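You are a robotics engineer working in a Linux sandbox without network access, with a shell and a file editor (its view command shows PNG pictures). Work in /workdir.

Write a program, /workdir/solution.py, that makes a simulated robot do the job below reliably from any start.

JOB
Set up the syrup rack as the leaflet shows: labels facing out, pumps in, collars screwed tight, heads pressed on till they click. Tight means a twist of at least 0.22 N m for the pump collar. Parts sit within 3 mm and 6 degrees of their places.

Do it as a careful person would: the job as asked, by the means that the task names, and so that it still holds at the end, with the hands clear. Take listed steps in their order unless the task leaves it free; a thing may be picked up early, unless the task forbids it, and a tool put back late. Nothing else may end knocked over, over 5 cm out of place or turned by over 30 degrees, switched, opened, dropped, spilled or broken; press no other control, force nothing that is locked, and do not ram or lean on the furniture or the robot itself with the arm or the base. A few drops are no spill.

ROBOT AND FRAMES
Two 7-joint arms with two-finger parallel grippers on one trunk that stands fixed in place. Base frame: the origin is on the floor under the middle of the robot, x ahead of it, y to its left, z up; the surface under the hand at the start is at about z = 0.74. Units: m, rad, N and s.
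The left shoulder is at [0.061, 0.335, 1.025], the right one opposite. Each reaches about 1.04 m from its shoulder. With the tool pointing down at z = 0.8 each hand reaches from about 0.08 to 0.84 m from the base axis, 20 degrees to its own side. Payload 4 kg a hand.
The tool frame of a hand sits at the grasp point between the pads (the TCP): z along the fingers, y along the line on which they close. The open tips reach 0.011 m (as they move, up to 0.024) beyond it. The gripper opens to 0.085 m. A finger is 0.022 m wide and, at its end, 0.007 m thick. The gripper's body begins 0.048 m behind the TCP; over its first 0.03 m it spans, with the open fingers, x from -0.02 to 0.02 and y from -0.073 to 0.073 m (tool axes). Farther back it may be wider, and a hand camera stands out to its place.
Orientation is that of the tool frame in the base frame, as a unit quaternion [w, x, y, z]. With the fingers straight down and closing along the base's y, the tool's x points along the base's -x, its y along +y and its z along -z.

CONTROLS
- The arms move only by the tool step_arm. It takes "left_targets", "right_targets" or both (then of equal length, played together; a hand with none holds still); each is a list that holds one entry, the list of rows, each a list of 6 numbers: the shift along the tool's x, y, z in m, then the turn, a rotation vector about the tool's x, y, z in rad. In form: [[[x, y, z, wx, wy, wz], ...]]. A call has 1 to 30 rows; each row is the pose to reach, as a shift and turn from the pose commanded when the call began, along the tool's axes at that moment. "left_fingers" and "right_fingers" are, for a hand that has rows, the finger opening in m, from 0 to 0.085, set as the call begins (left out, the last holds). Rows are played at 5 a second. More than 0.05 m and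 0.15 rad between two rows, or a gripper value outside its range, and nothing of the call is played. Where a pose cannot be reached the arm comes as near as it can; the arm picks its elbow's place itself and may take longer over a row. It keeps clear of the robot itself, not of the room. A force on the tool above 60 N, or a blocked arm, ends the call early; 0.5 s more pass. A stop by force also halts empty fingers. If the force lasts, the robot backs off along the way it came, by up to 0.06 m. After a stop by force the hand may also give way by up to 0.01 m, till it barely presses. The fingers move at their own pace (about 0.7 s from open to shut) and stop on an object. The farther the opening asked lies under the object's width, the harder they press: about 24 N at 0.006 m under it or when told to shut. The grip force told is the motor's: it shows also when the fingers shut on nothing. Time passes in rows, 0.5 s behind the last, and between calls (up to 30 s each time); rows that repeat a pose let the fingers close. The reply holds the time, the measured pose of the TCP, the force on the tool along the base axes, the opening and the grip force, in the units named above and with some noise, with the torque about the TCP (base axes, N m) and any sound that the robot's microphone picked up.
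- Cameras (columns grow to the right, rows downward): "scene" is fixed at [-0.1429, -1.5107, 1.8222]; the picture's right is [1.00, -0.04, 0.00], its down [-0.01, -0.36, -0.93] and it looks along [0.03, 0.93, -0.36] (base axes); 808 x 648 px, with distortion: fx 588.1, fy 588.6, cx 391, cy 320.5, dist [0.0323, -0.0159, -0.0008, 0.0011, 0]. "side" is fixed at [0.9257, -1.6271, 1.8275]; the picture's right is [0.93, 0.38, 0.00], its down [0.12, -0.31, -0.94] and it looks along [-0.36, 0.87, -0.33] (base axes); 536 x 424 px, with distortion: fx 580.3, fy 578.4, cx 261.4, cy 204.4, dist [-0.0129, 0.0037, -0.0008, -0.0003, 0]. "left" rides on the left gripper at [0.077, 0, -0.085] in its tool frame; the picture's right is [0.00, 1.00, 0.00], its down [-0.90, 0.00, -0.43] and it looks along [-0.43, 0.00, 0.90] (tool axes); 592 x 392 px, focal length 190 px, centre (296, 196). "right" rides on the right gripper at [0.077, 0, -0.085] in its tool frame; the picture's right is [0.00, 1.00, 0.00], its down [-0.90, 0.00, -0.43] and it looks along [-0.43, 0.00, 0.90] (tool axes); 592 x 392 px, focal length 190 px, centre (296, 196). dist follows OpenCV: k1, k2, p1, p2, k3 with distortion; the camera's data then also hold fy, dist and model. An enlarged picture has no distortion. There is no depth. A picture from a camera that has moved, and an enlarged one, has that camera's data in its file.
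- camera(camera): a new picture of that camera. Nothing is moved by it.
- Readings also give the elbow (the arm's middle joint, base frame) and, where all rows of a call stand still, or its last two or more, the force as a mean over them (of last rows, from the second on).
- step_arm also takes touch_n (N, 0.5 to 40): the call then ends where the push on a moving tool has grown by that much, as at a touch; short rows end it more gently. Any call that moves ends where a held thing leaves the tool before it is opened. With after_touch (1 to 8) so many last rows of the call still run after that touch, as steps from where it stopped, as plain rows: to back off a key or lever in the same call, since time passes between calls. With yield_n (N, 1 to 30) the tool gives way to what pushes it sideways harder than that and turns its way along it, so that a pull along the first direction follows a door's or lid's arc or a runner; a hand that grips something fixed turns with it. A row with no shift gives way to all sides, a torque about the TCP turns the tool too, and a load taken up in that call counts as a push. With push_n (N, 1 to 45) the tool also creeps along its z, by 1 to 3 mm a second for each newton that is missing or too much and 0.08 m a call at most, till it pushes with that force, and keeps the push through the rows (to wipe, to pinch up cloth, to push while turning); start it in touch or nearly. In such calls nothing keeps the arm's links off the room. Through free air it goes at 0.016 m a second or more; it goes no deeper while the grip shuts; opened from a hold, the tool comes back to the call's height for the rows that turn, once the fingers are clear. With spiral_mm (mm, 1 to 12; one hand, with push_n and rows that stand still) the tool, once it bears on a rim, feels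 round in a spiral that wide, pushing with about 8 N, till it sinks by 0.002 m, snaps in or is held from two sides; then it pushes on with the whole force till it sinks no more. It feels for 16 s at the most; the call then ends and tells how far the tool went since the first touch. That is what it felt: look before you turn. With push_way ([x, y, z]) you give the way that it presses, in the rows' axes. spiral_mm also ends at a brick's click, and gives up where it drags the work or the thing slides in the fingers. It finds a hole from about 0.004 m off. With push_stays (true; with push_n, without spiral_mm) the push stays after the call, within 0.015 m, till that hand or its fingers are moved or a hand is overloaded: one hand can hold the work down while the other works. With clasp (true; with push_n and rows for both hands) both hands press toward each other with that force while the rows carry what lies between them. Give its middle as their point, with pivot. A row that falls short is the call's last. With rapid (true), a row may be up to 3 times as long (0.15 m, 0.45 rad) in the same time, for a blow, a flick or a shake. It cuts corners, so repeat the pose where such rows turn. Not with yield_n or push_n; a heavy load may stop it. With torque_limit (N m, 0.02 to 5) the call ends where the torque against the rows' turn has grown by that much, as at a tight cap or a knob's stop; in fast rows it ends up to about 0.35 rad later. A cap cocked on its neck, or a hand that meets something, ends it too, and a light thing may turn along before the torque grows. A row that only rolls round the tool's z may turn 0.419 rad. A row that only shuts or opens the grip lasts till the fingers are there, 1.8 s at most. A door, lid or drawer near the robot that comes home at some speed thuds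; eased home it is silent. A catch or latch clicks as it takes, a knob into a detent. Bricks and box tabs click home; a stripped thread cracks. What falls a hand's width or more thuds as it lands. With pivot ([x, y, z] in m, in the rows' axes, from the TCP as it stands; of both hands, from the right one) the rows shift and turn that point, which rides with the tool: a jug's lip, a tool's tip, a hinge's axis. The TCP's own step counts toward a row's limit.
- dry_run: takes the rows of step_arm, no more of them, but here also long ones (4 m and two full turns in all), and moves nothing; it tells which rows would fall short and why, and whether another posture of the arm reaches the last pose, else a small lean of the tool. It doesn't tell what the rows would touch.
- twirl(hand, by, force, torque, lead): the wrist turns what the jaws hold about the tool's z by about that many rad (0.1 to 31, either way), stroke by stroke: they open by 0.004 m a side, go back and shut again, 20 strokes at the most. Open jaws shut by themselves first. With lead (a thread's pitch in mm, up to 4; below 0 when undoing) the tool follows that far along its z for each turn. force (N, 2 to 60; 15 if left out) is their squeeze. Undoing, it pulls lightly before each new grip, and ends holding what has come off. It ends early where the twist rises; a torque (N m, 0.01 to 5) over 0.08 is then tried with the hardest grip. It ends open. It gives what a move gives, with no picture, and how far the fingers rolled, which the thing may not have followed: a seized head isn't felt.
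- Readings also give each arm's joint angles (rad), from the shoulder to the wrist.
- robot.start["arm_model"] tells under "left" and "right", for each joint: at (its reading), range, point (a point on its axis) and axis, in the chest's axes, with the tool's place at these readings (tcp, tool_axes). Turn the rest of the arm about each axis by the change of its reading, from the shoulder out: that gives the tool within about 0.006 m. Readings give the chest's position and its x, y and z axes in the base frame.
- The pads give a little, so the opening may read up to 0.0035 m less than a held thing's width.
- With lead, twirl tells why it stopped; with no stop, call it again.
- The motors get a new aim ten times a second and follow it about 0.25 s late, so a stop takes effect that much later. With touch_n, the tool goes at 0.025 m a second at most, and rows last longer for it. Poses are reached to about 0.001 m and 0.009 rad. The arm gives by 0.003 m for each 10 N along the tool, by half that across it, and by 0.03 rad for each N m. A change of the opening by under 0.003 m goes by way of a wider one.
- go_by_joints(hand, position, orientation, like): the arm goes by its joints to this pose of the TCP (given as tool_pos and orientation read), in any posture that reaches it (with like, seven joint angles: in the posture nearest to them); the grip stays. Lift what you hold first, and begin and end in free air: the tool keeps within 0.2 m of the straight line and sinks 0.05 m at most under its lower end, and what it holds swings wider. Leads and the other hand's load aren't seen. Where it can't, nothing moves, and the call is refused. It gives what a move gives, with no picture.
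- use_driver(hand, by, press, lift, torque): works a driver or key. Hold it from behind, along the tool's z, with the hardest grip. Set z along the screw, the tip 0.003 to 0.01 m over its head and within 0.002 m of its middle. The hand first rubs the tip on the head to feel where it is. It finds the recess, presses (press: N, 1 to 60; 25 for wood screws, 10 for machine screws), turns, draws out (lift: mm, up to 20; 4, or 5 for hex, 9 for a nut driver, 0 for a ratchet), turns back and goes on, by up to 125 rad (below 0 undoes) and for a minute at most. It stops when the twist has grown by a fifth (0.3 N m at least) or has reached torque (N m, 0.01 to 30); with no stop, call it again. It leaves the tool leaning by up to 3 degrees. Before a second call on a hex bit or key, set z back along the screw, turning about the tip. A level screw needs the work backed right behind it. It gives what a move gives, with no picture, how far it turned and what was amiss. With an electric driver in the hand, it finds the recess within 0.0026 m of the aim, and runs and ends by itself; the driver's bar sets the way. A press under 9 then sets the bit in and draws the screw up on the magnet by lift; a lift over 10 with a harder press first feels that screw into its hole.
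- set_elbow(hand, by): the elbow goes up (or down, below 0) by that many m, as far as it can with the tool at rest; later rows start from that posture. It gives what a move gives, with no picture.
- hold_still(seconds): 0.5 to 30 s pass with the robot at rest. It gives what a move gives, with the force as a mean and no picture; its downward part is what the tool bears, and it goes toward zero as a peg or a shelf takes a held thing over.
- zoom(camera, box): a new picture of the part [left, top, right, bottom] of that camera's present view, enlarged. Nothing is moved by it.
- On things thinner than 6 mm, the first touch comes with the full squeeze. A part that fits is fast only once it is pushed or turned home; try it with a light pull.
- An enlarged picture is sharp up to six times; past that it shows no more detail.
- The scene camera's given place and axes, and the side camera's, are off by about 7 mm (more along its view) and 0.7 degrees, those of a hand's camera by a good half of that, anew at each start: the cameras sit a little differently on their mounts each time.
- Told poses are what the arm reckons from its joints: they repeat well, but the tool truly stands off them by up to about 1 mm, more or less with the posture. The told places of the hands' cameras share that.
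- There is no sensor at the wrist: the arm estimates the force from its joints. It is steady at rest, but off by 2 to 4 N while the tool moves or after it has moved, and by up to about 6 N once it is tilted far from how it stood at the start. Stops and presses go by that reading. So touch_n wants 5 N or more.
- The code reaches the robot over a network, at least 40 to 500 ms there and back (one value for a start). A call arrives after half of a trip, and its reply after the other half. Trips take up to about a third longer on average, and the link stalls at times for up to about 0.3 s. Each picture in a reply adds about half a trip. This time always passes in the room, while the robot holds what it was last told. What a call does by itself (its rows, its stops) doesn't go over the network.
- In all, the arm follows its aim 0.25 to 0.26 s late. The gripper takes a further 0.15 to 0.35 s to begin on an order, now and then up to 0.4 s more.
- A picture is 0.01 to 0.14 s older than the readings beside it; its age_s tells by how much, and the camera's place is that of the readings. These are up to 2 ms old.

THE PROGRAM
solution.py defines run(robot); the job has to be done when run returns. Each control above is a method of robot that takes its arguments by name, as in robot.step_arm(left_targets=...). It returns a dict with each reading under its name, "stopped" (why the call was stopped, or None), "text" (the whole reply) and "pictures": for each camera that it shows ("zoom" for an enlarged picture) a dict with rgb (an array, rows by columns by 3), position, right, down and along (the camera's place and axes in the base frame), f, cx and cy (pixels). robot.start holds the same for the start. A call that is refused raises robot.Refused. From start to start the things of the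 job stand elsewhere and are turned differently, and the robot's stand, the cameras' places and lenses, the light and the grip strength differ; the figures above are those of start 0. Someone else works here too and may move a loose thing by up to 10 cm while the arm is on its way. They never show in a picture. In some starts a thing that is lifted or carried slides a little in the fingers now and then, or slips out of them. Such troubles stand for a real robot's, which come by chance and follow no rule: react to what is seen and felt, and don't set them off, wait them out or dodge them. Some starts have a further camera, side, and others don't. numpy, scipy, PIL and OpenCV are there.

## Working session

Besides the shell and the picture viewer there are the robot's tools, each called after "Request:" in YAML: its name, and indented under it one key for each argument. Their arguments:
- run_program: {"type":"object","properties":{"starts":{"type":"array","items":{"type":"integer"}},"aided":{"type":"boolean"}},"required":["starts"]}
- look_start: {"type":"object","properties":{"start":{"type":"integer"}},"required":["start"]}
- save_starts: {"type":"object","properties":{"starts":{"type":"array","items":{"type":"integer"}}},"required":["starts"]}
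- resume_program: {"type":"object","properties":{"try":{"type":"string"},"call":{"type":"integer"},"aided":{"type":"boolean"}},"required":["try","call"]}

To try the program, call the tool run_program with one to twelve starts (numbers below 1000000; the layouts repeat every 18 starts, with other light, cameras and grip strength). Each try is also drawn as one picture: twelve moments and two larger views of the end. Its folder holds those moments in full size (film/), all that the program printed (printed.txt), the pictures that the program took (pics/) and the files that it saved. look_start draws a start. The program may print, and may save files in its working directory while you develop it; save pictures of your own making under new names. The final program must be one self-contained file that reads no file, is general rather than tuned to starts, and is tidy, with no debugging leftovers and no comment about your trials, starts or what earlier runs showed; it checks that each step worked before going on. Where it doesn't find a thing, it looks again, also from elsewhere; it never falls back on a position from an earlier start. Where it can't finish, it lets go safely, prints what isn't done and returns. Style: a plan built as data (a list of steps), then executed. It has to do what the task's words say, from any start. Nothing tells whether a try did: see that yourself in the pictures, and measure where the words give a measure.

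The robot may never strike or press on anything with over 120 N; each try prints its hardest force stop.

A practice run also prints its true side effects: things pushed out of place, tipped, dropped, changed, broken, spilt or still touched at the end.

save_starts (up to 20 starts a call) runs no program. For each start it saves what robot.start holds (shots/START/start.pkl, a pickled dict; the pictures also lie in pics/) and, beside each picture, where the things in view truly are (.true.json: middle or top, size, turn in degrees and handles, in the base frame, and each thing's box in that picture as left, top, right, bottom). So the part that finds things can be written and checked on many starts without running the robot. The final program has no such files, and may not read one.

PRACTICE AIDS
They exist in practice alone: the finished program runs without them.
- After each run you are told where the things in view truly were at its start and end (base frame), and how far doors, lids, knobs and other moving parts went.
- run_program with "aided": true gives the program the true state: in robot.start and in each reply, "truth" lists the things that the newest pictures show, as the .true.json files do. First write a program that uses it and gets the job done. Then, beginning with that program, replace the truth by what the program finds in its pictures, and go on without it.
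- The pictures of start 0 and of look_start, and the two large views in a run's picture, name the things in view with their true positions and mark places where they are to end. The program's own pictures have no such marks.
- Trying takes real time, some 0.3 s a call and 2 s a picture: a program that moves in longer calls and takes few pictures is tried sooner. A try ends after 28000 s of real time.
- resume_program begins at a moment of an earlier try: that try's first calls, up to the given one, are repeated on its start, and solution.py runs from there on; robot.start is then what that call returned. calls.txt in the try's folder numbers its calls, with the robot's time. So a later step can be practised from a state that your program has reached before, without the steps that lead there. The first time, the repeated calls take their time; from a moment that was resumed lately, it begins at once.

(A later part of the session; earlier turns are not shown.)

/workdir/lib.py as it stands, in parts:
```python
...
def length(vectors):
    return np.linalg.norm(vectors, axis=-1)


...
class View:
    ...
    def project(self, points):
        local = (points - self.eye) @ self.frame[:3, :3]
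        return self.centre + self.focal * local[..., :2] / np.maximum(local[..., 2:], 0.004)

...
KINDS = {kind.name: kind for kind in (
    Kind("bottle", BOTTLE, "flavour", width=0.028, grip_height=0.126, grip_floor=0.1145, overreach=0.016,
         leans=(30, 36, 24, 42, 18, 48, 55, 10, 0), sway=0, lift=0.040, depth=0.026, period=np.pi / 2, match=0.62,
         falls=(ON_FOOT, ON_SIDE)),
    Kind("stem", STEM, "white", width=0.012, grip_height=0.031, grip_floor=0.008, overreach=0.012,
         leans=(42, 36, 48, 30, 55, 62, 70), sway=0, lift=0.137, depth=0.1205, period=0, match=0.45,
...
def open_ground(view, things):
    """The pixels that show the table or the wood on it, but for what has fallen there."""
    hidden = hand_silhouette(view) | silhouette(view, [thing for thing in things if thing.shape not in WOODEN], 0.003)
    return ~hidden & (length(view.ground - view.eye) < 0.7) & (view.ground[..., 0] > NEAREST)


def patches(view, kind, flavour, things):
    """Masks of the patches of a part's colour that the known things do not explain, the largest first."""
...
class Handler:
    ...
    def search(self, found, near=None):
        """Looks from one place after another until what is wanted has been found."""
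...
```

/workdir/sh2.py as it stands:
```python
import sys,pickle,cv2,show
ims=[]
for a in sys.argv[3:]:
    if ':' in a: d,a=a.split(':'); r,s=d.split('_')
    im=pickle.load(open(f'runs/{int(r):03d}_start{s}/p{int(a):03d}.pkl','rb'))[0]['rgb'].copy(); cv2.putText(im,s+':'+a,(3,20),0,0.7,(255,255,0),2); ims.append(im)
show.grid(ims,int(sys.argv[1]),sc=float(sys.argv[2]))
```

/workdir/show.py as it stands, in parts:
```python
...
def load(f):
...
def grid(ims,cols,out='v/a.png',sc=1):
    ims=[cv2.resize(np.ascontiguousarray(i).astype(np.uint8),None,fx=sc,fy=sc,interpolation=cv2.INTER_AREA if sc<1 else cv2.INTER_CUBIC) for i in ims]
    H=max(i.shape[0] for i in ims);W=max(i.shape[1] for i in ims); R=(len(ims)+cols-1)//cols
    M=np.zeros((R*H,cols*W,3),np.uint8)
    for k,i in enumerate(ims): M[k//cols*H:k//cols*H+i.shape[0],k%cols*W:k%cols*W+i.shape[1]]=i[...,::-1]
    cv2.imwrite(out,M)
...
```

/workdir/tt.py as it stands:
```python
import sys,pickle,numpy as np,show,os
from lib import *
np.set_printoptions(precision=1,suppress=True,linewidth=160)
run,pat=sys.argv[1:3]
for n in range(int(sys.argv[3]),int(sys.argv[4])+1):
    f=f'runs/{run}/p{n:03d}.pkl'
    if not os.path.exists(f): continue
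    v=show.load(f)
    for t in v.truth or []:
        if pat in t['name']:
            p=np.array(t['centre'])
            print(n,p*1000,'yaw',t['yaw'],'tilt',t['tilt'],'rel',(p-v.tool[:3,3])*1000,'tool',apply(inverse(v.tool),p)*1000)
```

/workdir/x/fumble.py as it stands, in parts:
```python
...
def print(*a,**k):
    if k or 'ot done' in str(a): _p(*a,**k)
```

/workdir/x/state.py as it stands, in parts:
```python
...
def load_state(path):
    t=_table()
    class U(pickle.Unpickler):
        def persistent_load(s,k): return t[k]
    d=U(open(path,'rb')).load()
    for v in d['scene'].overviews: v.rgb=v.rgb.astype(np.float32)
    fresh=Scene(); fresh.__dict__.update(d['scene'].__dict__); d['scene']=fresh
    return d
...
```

```bash
cd /workdir; cat src/20_vision.py | sed -n 1,75p; sed -n 60,211p src/30_shapes.py; cat show.py
```

```text
# ---------------------------------------------------------------------------- cameras

CAMERA = pose([0.0769, 0.0, -0.0844], turn([0.0, -0.4445, 0.0]) @ turn(UP * np.pi / 2))
MOUNT_SPREAD = np.array([0.003, 0.003, 0.005, 0.006, 0.006, 0.006])

# Straight edges of the open gripper's outline, for the finger at +y (tool frame, mm).
GRIPPER_EDGES = np.array([
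    [-10.99, 42.69, 8.33, -10.98, 42.64, -25.21], [9.94, 50.32, 8.95, 9.67, 43.83, 9.35],
    [5.99, 42.44, 10.82, -6.01, 42.30, 10.51], [17.27, 29.42, -66.82, 17.33, 38.58, -56.05],
    [-11.68, 61.50, -42.37, -11.97, 59.75, -57.12], [12.02, 70.52, -64.05, 12.03, 73.25, -42.70],
    [7.16, 66.27, -33.09, 6.91, 61.27, -31.02], [7.35, 55.47, -22.47, 6.82, 55.77, -8.77],
    [10.21, 11.30, -48.20, 10.09, 6.90, -48.28]]).reshape(-1, 2, 3) / 1000


def mounted(mount):
    return pose(mount[:3], turn(mount[3:6]))


class View:
    """A hand camera's picture, with its place corrected for the mount and its colours for the cast."""

    def __init__(self, picture, mount, gap, gains=1.0):
        axes = np.stack([picture["right"], picture["down"], picture["along"]], 1)
        told = pose(picture["position"], Rotation.from_matrix(axes).as_matrix())
        self.tool, self.gap = told @ inverse(CAMERA), gap
        self.frame = told @ mounted(mount)
        self.eye = self.frame[:3, 3]
        self.focal, self.centre = picture["f"], np.array([picture["cx"], picture["cy"]]) - 0.5
        self.rgb = cv2.GaussianBlur(np.float32(np.multiply(picture["rgb"], gains)), (0, 0), 0.7)
        self.size = np.array(self.rgb.shape[1::-1])

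    @property
    def scale(self):
        """Pixels to a metre on the table."""
        return self.focal / (self.eye[2] - TABLE_Z)

    @cached_property
    def ground(self):
        return self.hit(np.indices(self.size).T, TABLE_Z)

    @cached_property
    def slopes(self):
        down, across = np.gradient(np.log(self.rgb + 25), axis=(0, 1))
        return across, down

    def project(self, points):
        local = (points - self.eye) @ self.frame[:3, :3]
        return self.centre + self.focal * local[..., :2] / np.maximum(local[..., 2:], 0.004)

    def ray(self, pixels):
        flat = (np.asarray(pixels, float) - self.centre) / self.focal
        return np.concatenate([flat, np.ones_like(flat[..., :1])], -1) @ self.frame[:3, :3].T

    def hit(self, pixels, height):
        """Where the pixels' rays meet the level plane at that height."""
        rays = self.ray(pixels)
        return self.eye + rays * ((height - self.eye[2]) / np.minimum(rays[..., 2:], -1e-3))

    def shows(self, pixels, margin=1):
        return ((pixels >= margin) & (pixels <= self.size - 1 - margin)).all(-1)


def sample(image, pixels, how=cv2.INTER_LINEAR):
    grid = np.asarray(pixels, np.float32)
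    if grid.ndim == 2:
        return sample(image, grid[None], how)[0]
    return cv2.remap(image, grid, None, how, borderMode=cv2.BORDER_REPLICATE)


def peaks(strength, offsets, weight=1.0):
    """Offset and height of the best peak in each row of edge strengths."""
    before, here, after = strength[:, :-2], strength[:, 1:-1], strength[:, 2:]
    score = np.where((here > before) & (here >= after), (strength * weight)[:, 1:-1], 0)
    row, at = np.arange(len(strength)), score.argmax(1)
    """A thing's solids, and the loops (mm) that show on its level faces. Its front looks along -x."""

    def __init__(self, solids, loops=(), spacing=0.002):
        self.solids, self.loops, self.spacing = solids, [np.asarray(loop) / 1000 for loop in loops], spacing
        self.corners = np.concatenate([solid.corners for solid in solids])
        self.middle = (self.corners.min(0) + self.corners.max(0)) / 2
        self.radius = length(self.corners - self.middle).max()

    @cached_property
    def filling(self):
        """Points spread evenly through the solids."""
        points = np.random.default_rng(0).uniform(self.corners.min(0), self.corners.max(0), (3000, 3))
        depths = [(points @ solid.planes[:, :3].T + solid.planes[:, 3]).max(1) for solid in self.solids]
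        return points[np.min(depths, 0) < -0.0008][:300]


def resting(shape, down):
    """The pose in which a shape rests on level ground, its middle over the origin, with that way of its own down."""
    down = unit(np.asarray(down, float))
    axes = turn(unit(np.cross(down + [1e-9, 0, 0], -UP)) * np.arccos(-down[2]))
    return pose(-np.r_[(axes @ shape.middle)[:2], (shape.corners @ axes[2]).min()], axes)


def finger_tip(gap):
    """How far beyond the TCP the fingers end at that opening."""
    return np.sqrt(0.0572 ** 2 - (gap / 2 - 0.005) ** 2) - 0.0325


def gripper_balls(gap):
    """The hand as balls (x, y, z, radius) in its tool frame."""
    half, tip, shut = gap / 2, finger_tip(gap), 1 - gap / OPEN
    knuckle = (0.062 - 0.006 * shut ** 2, -0.090 + 0.024 * shut)
    rods = [((-0.0072, 0, 0.0072), (half + 0.0038, tip - 0.0038), (half + 0.0038, tip - 0.034), 0.0038, 6),
            ((0,), (half + 0.0075, tip - 0.017), (half + 0.0075, tip - 0.038), 0.007, 4),
            ((0,), (half + 0.016, tip - 0.049), (half + 0.016, tip - 0.049), 0.009, 1),
            ((-0.011, 0.011), (half + 0.008, tip - 0.046), (0.0132, -0.0805), 0.008, 6),
            ((-0.006, 0.006), (half + 0.0245, tip - 0.052), knuckle, 0.0075, 5)]
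    finger = np.array([[x, y, z, radius] for xs, a, b, radius, count in rods for x in xs
                       for y, z in np.linspace(a, b, count)])
    palm = [[0, y, -0.068, 0.02] for y in (-0.015, 0.015)] + [[0, 0, -0.105, 0.04]]
    wrist = [[0, 0, z, 0.048] for z in np.linspace(-0.14, -WRIST_TO_TCP, 5)]
    camera = [[0.082, 0, -0.096, 0.024], [0.06, 0, -0.12, 0.016]] + [[0.06, y, -0.153, 0.026] for y in (-0.027, 0.027)]
    return np.concatenate([finger, finger * [1, -1, 1, 1], palm, wrist, camera])


def balls_in_view(gap):
    balls = gripper_balls(gap)
    return balls[(balls[:, 0] < 0.03) & (balls[:, 2] > -0.11)]


def behind_hand(view, points, swell=0.0015):
    balls = balls_in_view(view.gap)
    centres, sights = apply(view.tool, balls[:, :3]) - view.eye, points - view.eye
    along = unit(sights) @ centres.T
    nearest = np.clip(along, 0, length(sights)[:, None])
    return (length(centres) ** 2 - nearest * (2 * along - nearest) < (balls[:, 3] + swell) ** 2).any(1)


def behind(shape, frame, eye, points, swell):
    back = inverse(frame)
    points, eye = apply(back, points), apply(back, eye)
    sights = unit(points - eye)
    near = length(np.cross(sights, shape.middle - eye)) < shape.radius + abs(swell)
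    hidden = np.zeros(len(points), bool)
    if near.any():
        hidden[near] = np.any([solid.hides(points[near], eye, swell) for solid in shape.solids], 0)
    return hidden


def in_sight(view, points, screens=()):
    seen = view.shows(view.project(points), 2) & ~behind_hand(view, points)
    for thing in screens:
        seen[seen] = ~behind(thing.shape, thing.frame, view.eye, points[seen], 0.0015)
    return seen


def trace(loops, spacing):
    """Evenly spaced points along closed loops, and the loops' directions there."""
    points, ways = [], []
    for loop in loops:
        sides = np.roll(loop, -1, 0) - loop
        ends = np.cumsum(length(sides))
        count = max(6, int(ends[-1] / spacing))
        marks = (np.arange(count) + 0.5) * ends[-1] / count
        at = np.searchsorted(ends, marks)
        ways.append(unit(sides[at]))
        points.append(loop[at] + sides[at] - ways[-1] * (ends[at] - marks)[:, None])
    return np.concatenate(points), np.concatenate(ways)


def outline(shape, frame, view, screens=()):
    """Points (thing's frame) on the edges that a view shows of a thing, and the edges' normals in the picture."""
    loops = list(shape.loops)
    for solid in shape.solids:
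        if solid.traced:
            flat = view.project(apply(frame, solid.corners)).astype(np.float32)
            loops.append(solid.corners[cv2.convexHull(flat, returnPoints=False)[:, 0]])
    spacing = max(shape.spacing, 1.5 * length(apply(frame, shape.middle) - view.eye) / view.focal)
    points, ways = trace(loops, spacing)
    placed = apply(frame, points)
    seen = in_sight(view, placed, screens) & ~behind(shape, frame, view.eye, placed, -0.0002)
    along = view.project(apply(frame, points[seen] + 1e-4 * ways[seen])) - view.project(placed[seen])
    return points[seen], unit(along) @ np.array([[0, 1], [-1, 0]])


def edge_strength(view, pixels, normals, offsets):
    """How sharply the colour changes along each normal, from 0 to 1; edges that run another way count little."""
    lines = pixels[:, None] + normals[:, None] * offsets[:, None]
    across, down = (sample(slope, lines, cv2.INTER_CUBIC) for slope in view.slopes)
    nx, ny = normals[:, :1, None], normals[:, 1:, None]
    change = (length(across * nx + down * ny) - length(across * ny - down * nx)).clip(0) * view.shows(lines)
    return change / (change + 0.06)


def fit(shape, guess, views, spread, basis=None, screens=(), reach=0.004):
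    """Lays a thing's outline on the edges in the views.

    The pose may shift along and turn about the axes of the basis by about the spread; edges are
    looked for as far as the reach. Returns the pose and the share of its outline that lies on edges.
    """
    basis = pose(guess[:3, 3]) if basis is None else basis
    spread, state = np.maximum(spread, 1e-6), np.zeros(6)
    inner, match = inverse(basis) @ guess, 0.0

    def placed(change):
        return basis @ mounted(change) @ inner

    for searching, share in ((True, 1.0), (False, 0.2), (False, 0.1)):
        frame, strengths, jacobians, grains = placed(state), [], [], []
        nudged = np.stack([placed(state + 1e-5 * e) for e in np.eye(6)])
        sizes = [length(apply(frame, shape.middle) - view.eye) / view.focal for view in views]
        span = max(reach * share, 2.5 * min(sizes))
        offsets = np.linspace(-span, span, int(np.clip(4 * span / min(sizes), 11, 91)))
        for view, size in zip(views, sizes):
            points, normals = outline(shape, frame, view, screens)
            if len(points):
                pixels = view.project(apply(frame, points))
                strengths.append(edge_strength(view, pixels, normals, offsets / size))
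                jacobians.append(((view.project(apply(nudged, points)) - pixels) * normals).sum(-1).T * size / 1e-5)
                grains.append(np.full(len(points), 0.0002 + 0.5 * size))
        if sum(map(len, grains)) < 10:
            return guess, 0.0
        strength, jacobian, grain = np.concatenate(strengths), np.concatenate(jacobians), np.concatenate(grains)
        if searching:
            state += best_shift(strength, offsets, jacobian, spread)
        else:
            misses, height = peaks(strength, offsets, np.exp(-0.5 * (offsets / span) ** 2))
            step = robust_step(jacobian, misses, height * (height > 0.2), state, spread, grain)
            state += step
            match = np.mean(np.clip(4 * height - 0.8, 0, 1) * (abs(misses - jacobian @ step) < 2 * grain))
    return placed(state), float(match)

import sys,pickle,cv2,numpy as np
def load(f):
    from lib import View
    import lib,os,re
    d=pickle.load(open(f,'rb'))
    if len(d)>4: g=d[4]
    elif re.search(r'01[567]_start',f):
        D=os.path.dirname(f); h=next(l.split()[2] for l in open(D+'/log.txt') if l.startswith('%d '%int(f[len(D)+2:-4])))
        if (D,h) not in _G: _G[D,h]=lib.grey_gains(View(*pickle.load(open(D+('/p003.pkl' if h=='left' else '/p004.pkl'),'rb'))[:3]))
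        g=_G[D,h]
    else: g=1
    v=View(*d[:3],g); v.truth=d[3] if len(d)>3 else None; return v
_G={}
def grid(ims,cols,out='v/a.png',sc=1):
    ims=[cv2.resize(np.ascontiguousarray(i).astype(np.uint8),None,fx=sc,fy=sc,interpolation=cv2.INTER_AREA if sc<1 else cv2.INTER_CUBIC) for i in ims]
    H=max(i.shape[0] for i in ims);W=max(i.shape[1] for i in ims); R=(len(ims)+cols-1)//cols
    M=np.zeros((R*H,cols*W,3),np.uint8)
    for k,i in enumerate(ims): M[k//cols*H:k//cols*H+i.shape[0],k%cols*W:k%cols*W+i.shape[1]]=i[...,::-1]
    cv2.imwrite(out,M)
if __name__=='__main__':
    d=sys.argv[1]; ims=[]
    for n in sys.argv[4:]:
        im=pickle.load(open(f'{d}/{n}.pkl','rb'))[0]['rgb'].copy(); cv2.putText(im,n,(3,14),0,0.5,(255,255,0),1); ims.append(im)
    grid(ims,int(sys.argv[2]),sc=float(sys.argv[3]))
def rect(v,o,ex,ey,xr,yr,res,step,label=2):
    xs=np.arange(xr[0],xr[1],res);ys=np.arange(yr[1],yr[0],-res)
    P=np.array(o)+(xs[None,:,None]*np.array(ex)+ys[:,None,None]*np.array(ey))/1000
    from lib import sample
    im=sample(v.rgb,v.project(P),cv2.INTER_CUBIC).clip(0,255).astype(np.uint8); ov=im.copy()
    for k in range(int(np.ceil(xr[0]/step)),int(xr[1]/step)+1):
        u=int(round((k*step-xr[0])/res)); cv2.line(ov,(u,0),(u,9999),(0,255,255),1)
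    for k in range(int(np.ceil(yr[0]/step)),int(yr[1]/step)+1):
        u=int(round((yr[1]-k*step)/res)); cv2.line(ov,(0,u),(9999,u),(0,255,255),1)
    im=cv2.addWeighted(im,.72,ov,.28,0)
    for k in range(int(np.ceil(xr[0]/step)),int(xr[1]/step)+1):
        if k%label==0: cv2.putText(im,str(k*step),(int((k*step-xr[0])/res)+1,10),0,.35,(255,0,0),1)
    for k in range(int(np.ceil(yr[0]/step)),int(yr[1]/step)+1):
        if k%label==0: cv2.putText(im,str(k*step),(0,int((yr[1]-k*step)/res)-1),0,.35,(255,0,0),1)
    return im
def vert(v,xy,xr,zr,res,step):
    d=np.r_[np.array(xy)-v.eye[:2],0]; d/=np.linalg.norm(d)
    return rect(v,[*xy,.74],[d[1],-d[0],0],[0,0,1],xr,zr,res,step)
def tri(vs,us):
    A=0;b=0
    for v,u in zip(vs,us):
        d=v.ray(u);d/=np.linalg.norm(d);M=np.eye(3)-np.outer(d,d);A=A+M;b=b+M@v.eye
    return np.linalg.solve(A,b)
def over(v,items,screens=(),im=None,sc=1):
    from lib import outline,apply
    if im is None: im=cv2.resize(v.rgb.clip(0,255).astype(np.uint8),None,fx=sc,fy=sc,interpolation=cv2.INTER_CUBIC)
    for sh,fr in items:
        P,_=outline(sh,fr,v,screens)
        for u in v.project(apply(fr,P)): cv2.circle(im,tuple(int(round(((k+.5)*sc-.5)*8)) for k in u),7,(0,255,255),-1,cv2.LINE_AA,3)
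    return im
def dimfit(make,x0,frame,views,spread,reach=.003,it=5,span=.0012):
    """fits dims x (mm) of shape make(x) together with the pose"""
    import lib as l
    from scipy.spatial import cKDTree
    x=np.array(x0,float)
    frame,m=l.fit(make(x),frame,views,spread,reach=reach)
    for _ in range(it):
        J=[];M=[];W=[];G=[]
        sh=make(x); shs=[]
        for e in np.eye(len(x)):
            s=make(x+.15*e); s.spacing=1e-5; shs.append(s)
        for v in views:
            P,N=l.outline(sh,frame,v)
            if len(P)<5: continue
            size=np.linalg.norm(l.apply(frame,sh.middle)-v.eye)/v.focal; u=v.project(l.apply(frame,P)); sp=max(span,2*size); off=np.linspace(-sp,sp,31)
            mi,h=l.peaks(l.edge_strength(v,u,N,off/size),off,np.exp(-.5*(off/sp)**2)); j=[]
            b=l.pose(frame[:3,3])
            for e in np.eye(6): j.append(((v.project(l.apply(b@l.mounted(e*1e-5)@l.inverse(b)@frame,P))-u)*N).sum(1)*size/1e-5)
            for s in shs:
                Q,_=l.outline(s,frame,v); d,k=cKDTree(Q).query(P); j.append(np.clip(((v.project(l.apply(frame,Q[k]))-u)*N).sum(1)*size/.15e-3,-2,2)*(d<.002))
            J.append(np.array(j).T);M.append(mi);W.append(h*(h>.25));G.append(np.full(len(h),.0002+.5*size))
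        st=l.robust_step(np.vstack(J),np.hstack(M),np.hstack(W),0,np.r_[np.maximum(spread,1e-6),[.001]*len(x)],np.hstack(G))
        frame=b@l.mounted(st[:6])@l.inverse(b)@frame; x+=st[6:]*1e3
    print('dims',x.round(2),'pos',frame[:3,3].round(4),'yaw',np.degrees(l.yaw_of(frame)).round(2),'match',round(m,2),round(l.fit(make(x),frame,views,spread)[1],2))
    return make(x),frame
```

```bash
cd /workdir; python3 sh2.py 4 0.6 19_38:101 118 147 166 19_39:316 408 19_44:98 552 19_46:412 890 970 19_47:85; grep -E "ADD|LEG|DROP|SETB" runs/019_start38/log.txt | sed -n 2,16p | cut -c1-200; python3 tt.py 019_start38 "banana" 92 170 | awk '{print $1,$2,$3,$4,$5,$6,$7,$8,$9,$10}' | head -30
```

```text
    LEG ban.bottle l cost 0.8 lean 30 take 41 put -40 
    DROP ban.bottle (0.7069 0.2814 1.0718 y-178 t149.9)
    SETBACK the bottle slipped out of the fingers
    ADD ban.bottle(0.7945 0.1968 0.7651 y126 t89.7)
    LEG ban.bottle l cost 4.4 lean -34 take -53 put -56 sway 2 RAISE_UP(0.7945 0.1968 0.7651 y126 t89.7)(0.7576 0.2509 0.7406 y124 t0.0)
    SETBACK the bottle is not where it was seen
    ADD ban.bottle(0.7359 0.2810 0.7645 y-56 t90.0)
    LEG ban.bottle l cost 26.1 lean 88 take 6 put 6 sway -10 DRAG(0.7359 0.2810 0.7645 y-56 t90.0)(0.6864 0.3305 0.7645 y-56 t90.0)
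    LEG ban.bottle l cost 5.8 lean 90 take -56 put -56 sway -0 RAISE_UP(0.6829 0.3316 0.7645 y-56 t90.0)(0.6691 0.3519 0.7400 y-56 t0.0)
    SETBACK the bottle is not where it was seen
    ADD ban.bottle(0.7663 0.2271 0.7645 y123 t90.0)
    ADD collar(0.7052 0.3321 0.7400 y139 t0.0)
    LEG ban.bottle l cost 7.6 lean -50 take -57 put -57 sway 0 RAISE_UP(0.7663 0.2271 0.7645 y123 t90.0)(0.7469 0.2569 0.7400 y123 t0.0)
    SETBACK the bottle is not where it was seen
    ADD ban.bottle(0.7107 0.3132 0.7645 y-57 t90.0)
93 [773. 227. 765.] yaw -166.0 tilt 90 rel [
93 [485. 147. 763.] yaw -90.0 tilt 0 rel [-132.2
95 [773. 227. 765.] yaw -166.0 tilt 90 rel [
95 [485. 147. 763.] yaw -90.0 tilt 0 rel [-204.1
97 [773. 227. 765.] yaw -166.0 tilt 90 rel [
97 [485. 147. 763.] yaw -90.0 tilt 0 rel [
99 [773. 227. 765.] yaw -166.0 tilt 90 rel [
99 [485. 147. 763.] yaw -90.0 tilt 0 rel [-266.
101 [773. 227. 765.] yaw -166.0 tilt 90 rel [
101 [485. 147. 763.] yaw -90.0 tilt 0 rel [-231.3
103 [773. 227. 765.] yaw -166.0 tilt 90 rel [
103 [485. 147. 763.] yaw -90.0 tilt 0 rel [-219.6
104 [773. 227. 765.] yaw -166.0 tilt 90 rel [
104 [485. 147. 763.] yaw -90.0 tilt 0 rel [-219.7
106 [773. 227. 765.] yaw -166.0 tilt 90 rel [
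106 [485. 147. 763.] yaw -90.0 tilt 0 rel [-128.7
108 [773. 227. 765.] yaw -166.0 tilt 90 rel [
108 [485. 147. 763.] yaw -90.0 tilt 0 rel [-262.1
110 [773. 227. 765.] yaw -166.0 tilt 90 rel [
110 [485. 147. 763.] yaw -90.0 tilt 0 rel [-288.5
111 [773. 227. 765.] yaw -166.0 tilt 90 rel [
111 [485. 147. 763.] yaw -90.0 tilt 0 rel [-288.4
118 [747. 258. 765.] yaw 123.0 tilt 90 rel [
118 [485. 147. 763.] yaw -90.0 tilt 0 rel [-268.9
120 [747. 258. 765.] yaw 123.0 tilt 90 rel [
120 [485. 147. 763.] yaw -90.0 tilt 0 rel [-108.1
121 [747. 258. 765.] yaw 123.0 tilt 90 rel [
121 [485. 147. 763.] yaw -90.0 tilt 0 rel [-108.3
122 [747. 258. 765.] yaw 123.0 tilt 90 rel [
122 [485. 147. 763.] yaw -90.0 tilt 0 rel [-108.4
```

View /workdir/v/a.png

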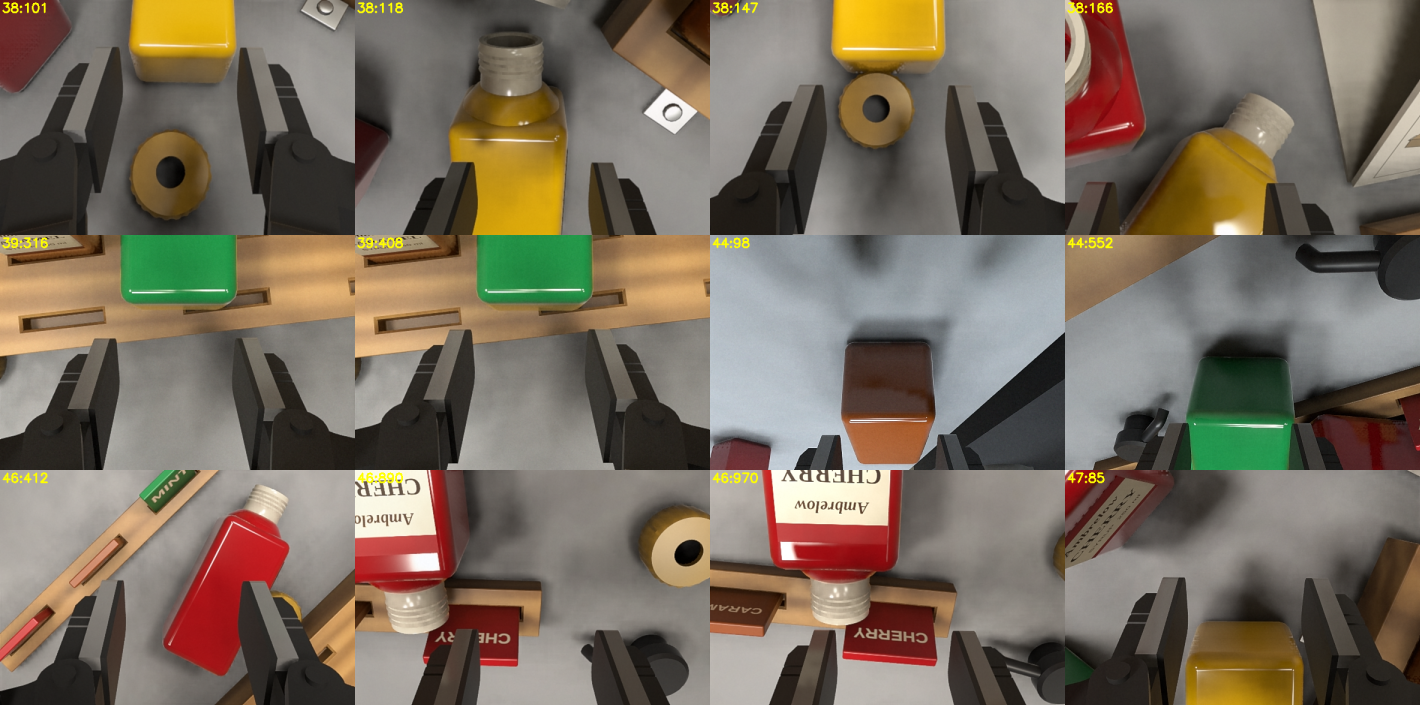

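```bash
cd /workdir; cat > rx.py <<'E'
# replay of examine events: rx.py kind [runs]
import sys,re,glob,os,pickle,time,numpy as np
from lib import *
import lib,show
exec(open('x/state.py').read())
np.set_printoptions(precision=3,suppress=True,linewidth=160)
def events(d):
    out=[];step=0;cur=None
    for l in open(d+'/log.txt'):
        w=l.split()
        if l[0]==' ':
            if w[0]=='STEP': step=int(w[1]); cur=None
            elif w[0]=='EXAMINE': cur=dict(d=d,step=step,kind=w[1],fl=None if w[2]=='None' else w[2],p=np.array(re.search(r'\[(.*)\]',l)[1].split(),float),pics=[],add=None); out.append(cur)
            elif w[0]=='ADD' and cur: cur['add']=l.strip()[4:]; cur=None
            else: cur=None
        elif cur and w[1]=='zoom': cur['pics'].append(int(w[0]))
        elif w[1]=='camera': cur=None
    return out
def truth_of(v,kind,fl):
    return [t for t in v.truth or [] if {'stem':'stem','collar':'collar','head':'head','tag':'tag','bottle':'bottle'}[kind] in t['name'] and (not fl or fl in t['name'])]
def things_of(e,v):
    sc=load_state(e['d']+'/s%02d.pkl'%e['step'])['scene']
    T=[np.array(t['centre']) for t in v.truth or []]
    keep=[p for p in sc.parts if not(p.kind.name==e['kind'] and e['fl'] and p.flavour==e['fl'])]
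    return [*sc.fixtures.values(),*keep,*sc.zones]
if __name__=='__main__':
  for d in sys.argv[2:]:
    seen=[]
    for e in events(d):
        if e['kind']!=sys.argv[1] or not e['pics']: continue
        if any(f==e['fl'] and length(p-e['p'])<.03 for f,p in seen): continue
        seen.append((e['fl'],e['p']))
        v=show.load(d+'/p%03d.pkl'%e['pics'][0]); T=truth_of(v,e['kind'],e['fl'])
        t=min(T,key=lambda t:length(t['centre']-e['p']),default=None)
        print(d[-2:],e['step'],e['fl'],e['p'],e['pics'],'TRUE' if t and length(t['centre']-e['p'])<.06 else 'false',t and (np.array(t['centre']),t['tilt']),e['add'])
E
python3 - <<'E'
import show
v=show.load('runs/019_start38/p101.pkl'); print([t['name'] for t in v.truth]); print([t for t in v.truth if 'banana' in t['name']][0])
E
python3 rx.py bottle runs/019_start{38,39,40,44} | sed 's/array//' | cut -c1-170
```

```text
['caramel bottle', 'pump stem', 'caramel tag', 'banana bottle', 'pump stem', 'banana tag', 'cherry bottle', 'pump stem', 'cherry tag', 'mint bottle', 'pump stem', 'mint tag', 'pump collar', 'pump head', 'pump collar', 'pump head']
{'name': 'banana bottle', 'centre': [0.773, 0.227, 0.765], 'size': [0.05, 0.05, 0.133], 'yaw': -166.0, 'tilt': 90, 'foot_top_z': [0.74, 0.79]}
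38 1 banana [0.763 0.247 0.755] [93, 95, 97, 99] TRUE (([0.773, 0.227, 0.765]), 90) ban.bottle(0.7945 0.1968 0.7651 y126 t89.7)
38 1 banana [0.737 0.276 0.755] [125, 127, 129] TRUE (([0.747, 0.258, 0.765]), 90) ban.bottle(0.7663 0.2271 0.7645 y123 t90.0)
39 1 banana [0.991 0.276 0.755] [73, 75, 77, 79] TRUE (([0.965, 0.237, 0.768]), 90) None
39 1 banana [0.776 0.338 0.755] [81] false (([0.965, 0.237, 0.768]), 90) None
39 1 banana [ 0.498 -0.268  0.755] [88] false (([0.965, 0.237, 0.768]), 90) None
39 1 banana [ 0.284 -0.28   0.755] [92] false (([0.965, 0.237, 0.768]), 90) None
39 1 banana [0.362 0.16  0.755] [98] false (([0.965, 0.237, 0.768]), 90) None
39 1 banana [0.638 0.341 0.755] [103] false (([0.965, 0.237, 0.768]), 90) None
39 1 banana [0.995 0.622 0.755] [116] false (([0.965, 0.237, 0.768]), 90) None
39 1 banana [0.777 0.978 0.755] [118, 120] false (([0.965, 0.237, 0.768]), 90) None
39 1 banana [0.456 0.381 0.755] [130] false (([0.965, 0.237, 0.768]), 90) None
39 3 banana [0.7   0.115 0.78 ] [242] false (([0.965, 0.237, 0.768]), 90) None
39 3 mint [0.746 0.117 0.78 ] [244, 246, 248, 250] TRUE (([0.762, 0.113, 0.799]), 90) None
39 3 mint [0.779 0.131 0.78 ] [271, 273] TRUE (([0.762, 0.113, 0.799]), 90) min.bottle(0.7986 0.1085 0.7953 y172 t87.2)
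39 3 banana [0.448 0.161 0.755] [320] false (([0.965, 0.237, 0.768]), 90) None
39 3 mint [0.769 0.09  0.78 ] [339, 341, 343, 345] TRUE (([0.762, 0.113, 0.799]), 90) None
39 3 mint [0.713 0.152 0.78 ] [349, 351, 353, 355] false (([0.762, 0.113, 0.799]), 90) None
39 6 banana [0.727 0.092 0.78 ] [599, 601, 603, 605] false (([0.965, 0.237, 0.768]), 90) None
39 6 banana [ 0.357 -0.158  0.755] [607] false (([0.965, 0.237, 0.768]), 90) None
39 6 banana [ 0.287 -0.315  0.755] [617] false (([0.965, 0.237, 0.768]), 90) None
39 6 mint [0.734 0.086 0.78 ] [658, 660, 662, 664] TRUE (([0.762, 0.113, 0.799]), 90) None
39 8 banana [0.392 0.293 0.755] [743] false (([0.965, 0.237, 0.768]), 90) None
39 8 banana [0.574 0.266 0.755] [745, 747, 749, 751] false (([0.965, 0.237, 0.768]), 90) None
39 10 banana [0.601 0.402 0.755] [957] false (([0.965, 0.237, 0.768]), 90) None
39 16 banana [0.551 0.341 0.755] [1178] false (([0.965, 0.237, 0.768]), 90) None
39 19 banana [ 0.332 -0.185  0.755] [1763] false (([0.965, 0.237, 0.768]), 90) None
40 1 banana [0.812 0.202 0.755] [69, 71, 73, 75] TRUE (([0.823, 0.173, 0.765]), 90) None
40 1 banana [0.499 0.258 0.755] [77] false (([0.823, 0.173, 0.765]), 90) None
40 1 banana [0.805 0.173 0.775] [86] TRUE (([0.823, 0.173, 0.765]), 90) None
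40 1 banana [0.824 0.233 0.755] [94, 96, 98, 100] false (([0.823, 0.173, 0.765]), 90) None
40 1 banana [0.337 0.133 0.755] [102] false (([0.823, 0.173, 0.765]), 90) None
40 1 banana [0.615 0.304 0.755] [106] false (([0.823, 0.173, 0.765]), 90) None
40 1 banana [0.428 0.357 0.755] [120] false (([0.823, 0.173, 0.765]), 90) None
40 1 banana [0.997 0.574 0.755] [164] false (([0.823, 0.173, 0.765]), 90) None
40 10 banana [0.767 0.042 0.78 ] [599] false (([0.823, 0.173, 0.765]), 90) None
40 11 banana [ 0.574 -0.168  0.755] [814, 816, 818, 820] false (([0.823, 0.173, 0.765]), 90) None
40 11 banana [0.468 0.278 0.755] [972, 974, 976] false (([0.823, 0.173, 0.765]), 90) None
40 11 banana [0.517 0.322 0.755] [1103] false (([0.823, 0.173, 0.765]), 90) None
40 11 banana [0.385 0.128 0.755] [1399] false (([0.823, 0.173, 0.765]), 90) None
40 17 banana [0.293 0.169 0.755] [2653] false (([0.823, 0.173, 0.765]), 90) None
40 17 banana [0.598 0.093 0.755] [2655, 2657, 2659, 2661] false (([0.823, 0.173, 0.765]), 90) None
44 0 caramel [0.288 0.045 0.755] [90, 92, 94, 96] TRUE (([0.281, 0.068, 0.765]), 90) car.bottle(0.2737 0.1046 0.7645 y-80 t90.0)
44 2 cherry [ 0.477 -0.162  0.79 ] [255] TRUE (([ 0.473, -0.162,  0.777]), 90) None
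44 2 cherry [ 0.511 -0.13   0.755] [292, 294, 296] TRUE (([ 0.473, -0.162,  0.777]), 90) None
44 2 cherry [ 0.467 -0.136  0.76 ] [298] TRUE (([ 0.473, -0.162,  0.777]), 90) None
44 2 cherry [ 0.444 -0.178  0.755] [308] TRUE (([ 0.473, -0.162,  0.777]), 90) None
44 2 cherry [ 0.514 -0.171  0.755] [416, 418, 420, 422] TRUE (([ 0.473, -0.162,  0.777]), 90) None
44 3 mint [ 0.475 -0.112  0.76 ] [480] TRUE (([ 0.504, -0.119,  0.779]), 77) None
44 3 mint [ 0.526 -0.116  0.755] [510] TRUE (([ 0.504, -0.119,  0.779]), 77) None
44 3 mint [ 0.462 -0.078  0.755] [512] false (([ 0.504, -0.119,  0.779]), 77) None
44 3 mint [ 0.527 -0.157  0.755] [524, 526, 528, 530] TRUE (([ 0.504, -0.119,  0.779]), 77) None
```

```bash
cd /workdir; cat > rv.py <<'E'
# rv.py cols scale run:firstpic ... : masks of examine events
from rx import *
ims=[]
for a in sys.argv[3:]:
    s,n=a.split(':'); d='runs/'+(s if '_' in s else '019_start'+s); n,*c=n.split('+')
    e=next(e for e in events(d) if int(n) in e['pics'])
    for k in e['pics'][e['pics'].index(int(n)):][:int(c[0]) if c else 1]:
        v=show.load(d+'/p%03d.pkl'%k); th=things_of(e,v); P=patches(v,KINDS[e['kind']],e['fl'],th)
        im=v.rgb.clip(0,255).astype(np.uint8); im[~open_ground(v,th)]//=2
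        for i,m in enumerate(P): cv2.drawContours(im,cv2.findContours(np.uint8(m),cv2.RETR_LIST,1)[0],-1,(0,255,255) if i==0 else (255,0,255),2)
        cv2.putText(im,'%s:%d %s %s'%(s,k,e['fl'] or '',e['kind']),(3,20),0,0.7,(255,255,0),2); ims.append(im)
show.grid(ims,int(sys.argv[1]),sc=float(sys.argv[2]))
E
python3 rv.py 4 0.6 38:93+2 44:90+2 44:255 44:292 40:69+2 39:73+2 39:244+2
```

```text
(no output)
```

View /workdir/v/a.png

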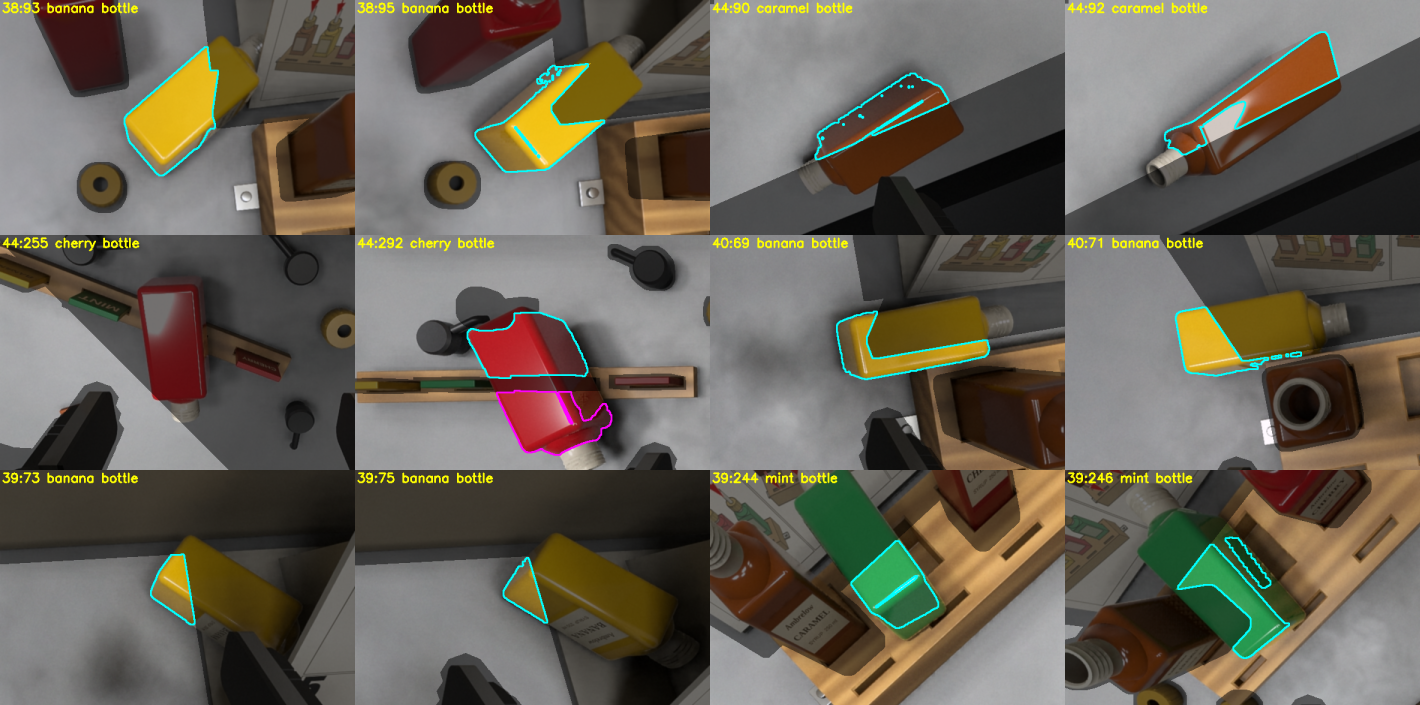

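```bash
cd /workdir; for r in 36 37 41 42 43 44 45 46 47; do awk -v r=$r '/LEG.*RAISE_UP/{p=1;print r,$0;next} p&&/camera|EXAMINE|SETBACK/&&n>3{p=0;n=0} /SETBACK/{p=0;n=0} p&&/step/{n++; if(n>4&&n<9)print}' runs/019_start$r/log.txt; done | sed -E 's/ T\[[^]]*\]//g; s/ q\[[^]]*\]//g; s/t=[^ ]* step//; s/stopped in row ([0-9]+) \([a-z]+ hand\):/@\1/; s/ +/ /g' > /tmp/r.txt; grep -A4 -E "^(42|47)" /tmp/r.txt | cut -c1-190; grep -A4 "^43" /tmp/r.txt | cut -c1-190 | head -5;  grep -A4 "^43.*ban" /tmp/r.txt | cut -c1-190 | head -15
```

```text
42 LEG ban.bottle l cost 6.7 lean -34 take -56 put -56 sway 0 RAISE_UP(0.7715 0.5100 0.7645 y124 t90.0)(0.7851 0.4896 0.7400 y124 t0.0)
97 touch_n=30 L=20 | [0.7807,0.4955,0.8796] F[0.9,1.4,-4.2] g0.028/36.6
98 touch_n=8 L=1 | [0.7807,0.4958,0.8756] F[1.2,1.2,-3.8] g0.028/36.6
99 L=1 Lfingers=0.045 | [0.7808,0.496,0.876] F[1.5,1.0,0.0] g0.0456/0.1
100 L=3 | [0.7808,0.4952,0.9308] F[-0.1,0.6,-2.1] g0.0456/0.1
42 LEG ban.bottle l cost 8.3 lean -50 take -56 put -56 sway 0 RAISE_UP(0.8217 0.4358 0.7645 y124 t90.0)(0.8354 0.4155 0.7400 y124 t0.0)
129 touch_n=30 L=20 | [0.8302,0.4246,0.8786] F[-0.4,1.6,-6.0] g0.028/36.9
130 touch_n=8 L=1 | [0.8304,0.4248,0.8726] F[0.5,2.1,-4.3] g0.028/36.5
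131 L=1 Lfingers=0.045 | [0.8303,0.4242,0.8737] F[1.2,1.8,-1.1] g0.0456/0.0
132 L=3 | [0.8303,0.4234,0.9289] F[1.0,0.2,-0.6] g0.0456/0.2
--
47 LEG ban.bottle l cost 9.8 lean 110 take 22 put -158 sway -0 RAISE_UP(0.5815 0.2958 0.7645 y22 t90.0)(0.5587 0.2868 0.7400 y22 t0.0)
47 LEG ban.bottle l cost 4.2 lean -66 take 21 put 21 sway -0 RAISE_UP(0.6775 0.3333 0.7645 y-159 t90.0)(0.7003 0.3422 0.7400 y-159 t0.0)
98 touch_n=30 L=20 | [0.6999,0.343,0.8782] F[1.4,1.1,-2.9] g0.0281/29.1
99 touch_n=8 L=1 | [0.7001,0.3427,0.8779] F[0.8,1.1,1.7] g0.0281/28.8
100 L=1 Lfingers=0.045 | [0.7,0.3428,0.8781] F[1.4,0.9,0.0] g0.0456/0.0
101 L=3 | [0.7001,0.3433,0.9308] F[0.4,-0.3,0.8] g0.0456/0.0
47 LEG min.bottle l cost 9.5 lean -90 take 117 put 117 sway 0 RAISE_UP(0.5929 0.4143 0.7645 y-63 t90.0)(0.5816 0.4361 0.7400 y-63 t0.0)
168 touch_n=30 L=20 | [0.5775,0.4443,0.8786] F[0.3,-0.6,-1.6] g0.0276/28.3
169 touch_n=8 L=1 | [0.5774,0.4446,0.8735] F[-0.2,1.4,-0.3] g0.0276/29.4
170 L=1 Lfingers=0.045 | [0.5774,0.4444,0.8738] F[-1.0,1.1,1.9] g0.0451/0.0
171 L=3 | [0.5775,0.4443,0.9285] F[0.1,0.8,1.4] g0.0451/0.1
47 LEG min.bottle l cost 3.3 lean -66 take 118 put 118 sway -0 RAISE_UP(0.5685 0.4618 0.7645 y-62 t90.0)(0.5571 0.4835 0.7400 y-62 t0.0)
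184 touch_n=30 L=30 | [0.5529,0.4926,0.8799] F[1.2,-1.3,1.7] g0.0281/28.9
185 touch_n=8 L=2 | [0.5526,0.493,0.88] F[-0.1,-0.6,0.3] g0.0281/28.6 @2 TOUCH
186 L=1 Lfingers=0.045 | [0.5527,0.493,0.88] F[0.2,-0.2,0.6] g0.0451/0.1
187 L=3 | [0.5526,0.492,0.9348] F[-1.5,-0.4,0.4] g0.0451/0.0
43 LEG car.bottle l cost 16.6 lean 110 take 137 put -43 sway -0 RAISE_UP(0.6553 0.1900 0.7645 y137 t90.0)(0.5850 0.2547 0.7400 y137 t0.0)
85 touch_n=30 L=19 | [0.5889,0.2507,0.8815] F[0.3,0.2,-3.4] g0.0272/42.1
86 touch_n=8 L=1 | [0.589,0.2504,0.8755] F[0.9,0.9,-0.8] g0.0272/41.5
87 L=1 Lfingers=0.045 | [0.589,0.2505,0.8744] F[0.9,0.7,0.8] g0.0448/0.2
88 L=3 | [0.5886,0.2499,0.9305] F[1.3,1.5,0.9] g0.0448/0.0
43 LEG ban.bottle l cost 4.0 lean -90 take -22 put -22 sway -0 RAISE_UP(0.4292 0.4322 0.7645 y158 t90.0)(0.4519 0.4230 0.7400 y158 t0.0)
1752 touch_n=30 L=20 | [0.4598,0.4207,0.879] F[3.6,0.4,-3.5] g0.0276/41.2
1753 touch_n=8 L=1 | [0.46,0.4209,0.8768] F[3.8,1.2,-2.5] g0.0276/42.0
1754 L=1 Lfingers=0.045 | [0.46,0.4208,0.877] F[3.4,1.3,0.5] g0.0452/0.0
1755 L=3 | [0.4595,0.4205,0.9321] F[2.6,-0.3,-0.7] g0.0452/0.0
43 LEG ban.bottle l cost 3.3 lean -78 take -21 put -21 sway 0 RAISE_UP(0.5119 0.4021 0.7645 y159 t90.0)(0.5347 0.3932 0.7400 y159 t0.0)
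1910 touch_n=30 L=20 | [0.542,0.3914,0.8804] F[2.6,0.8,-3.6] g0.0276/42.3
1911 touch_n=8 L=1 | [0.5412,0.3915,0.8766] F[3.2,-0.4,-2.8] g0.0276/41.8
1912 L=1 Lfingers=0.045 | [0.5414,0.3915,0.8769] F[1.9,0.3,-0.4] g0.0452/0.1
1913 L=3 | [0.5421,0.3915,0.9316] F[2.8,0.2,-0.1] g0.0452/0.1
43 LEG ban.bottle l cost 2.3 lean -50 take -47 put -47 sway 0 RAISE_UP(0.6060 0.3477 0.7645 y133 t90.0)(0.6227 0.3298 0.7400 y133 t0.0)
2074 touch_n=30 L=20 | [0.6282,0.3268,0.8831] F[1.5,-0.1,1.7] g0.028/41.6
2075 touch_n=8 L=2 | [0.6281,0.3266,0.8831] F[2.6,-0.8,-2.0] g0.028/41.9 @2 TOUCH
2076 L=1 Lfingers=0.045 | [0.6281,0.3269,0.8833] F[2.6,-0.1,-0.3] g0.0456/0.1
2077 L=3 | [0.6278,0.3274,0.9382] F[3.7,-1.0,-0.1] g0.0456/0.1
```

```bash
cd /workdir; cat > ro.py <<'E'
# ro.py cols scale run:firstpic ... : overview that led to an examine event
from rx import *
ims=[]
for a in sys.argv[3:]:
    s,n=a.split(':'); d='runs/'+(s if '_' in s else '019_start'+s)
    e=next(e for e in events(d) if int(n) in e['pics'])
    k=max(int(l.split()[0]) for l in open(d+'/log.txt') if ' camera ' in l and int(l.split()[0])<int(n))
    v=show.load(d+'/p%03d.pkl'%k); im=v.rgb.clip(0,255).astype(np.uint8)
    cv2.circle(im,tuple(v.project(e['p']).astype(int).tolist()),14,(255,0,255),2)
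    cv2.putText(im,'%s:%d %s %s'%(s,k,e['fl'] or '',e['kind']),(3,20),0,0.7,(255,255,0),2); ims.append(im)
show.grid(ims,int(sys.argv[1]),sc=float(sys.argv[2]))
E
python3 - <<'E'
from rx import *
import collections
c=collections.Counter()
for d in sorted(glob.glob('runs/019_*')):
    for e in events(d): c[e['kind'],e['fl'],'add' if e['add'] else min(len(e['pics']),2)]+=1
print(sorted(c.items(),key=lambda x:-x[1])[:24])
E
python3 ro.py 3 0.75 39:81 39:88 39:92 39:98 39:103 39:130
```

```text
[(('head', None, 1), 578), (('bottle', 'banana', 1), 501), (('head', None, 2), 375), (('stem', None, 1), 250), (('collar', None, 1), 246), (('bottle', 'banana', 2), 193), (('stem', None, 2), 117), (('bottle', 'mint', 1), 65), (('bottle', 'mint', 2), 64), (('tag', 'banana', 1), 52), (('head', None, 'add'), 45), (('collar', None, 'add'), 29), (('collar', None, 2), 24), (('bottle', 'mint', 'add'), 20), (('bottle', 'banana', 'add'), 19), (('bottle', 'cherry', 1), 19), (('tag', 'mint', 1), 16), (('stem', None, 'add'), 14), (('bottle', 'caramel', 'add'), 13), (('bottle', 'cherry', 'add'), 11), (('bottle', 'cherry', 2), 11), (('tag', 'caramel', 'add'), 10), (('tag', 'caramel', 1), 9), (('bottle', 'caramel', 1), 9)]
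```

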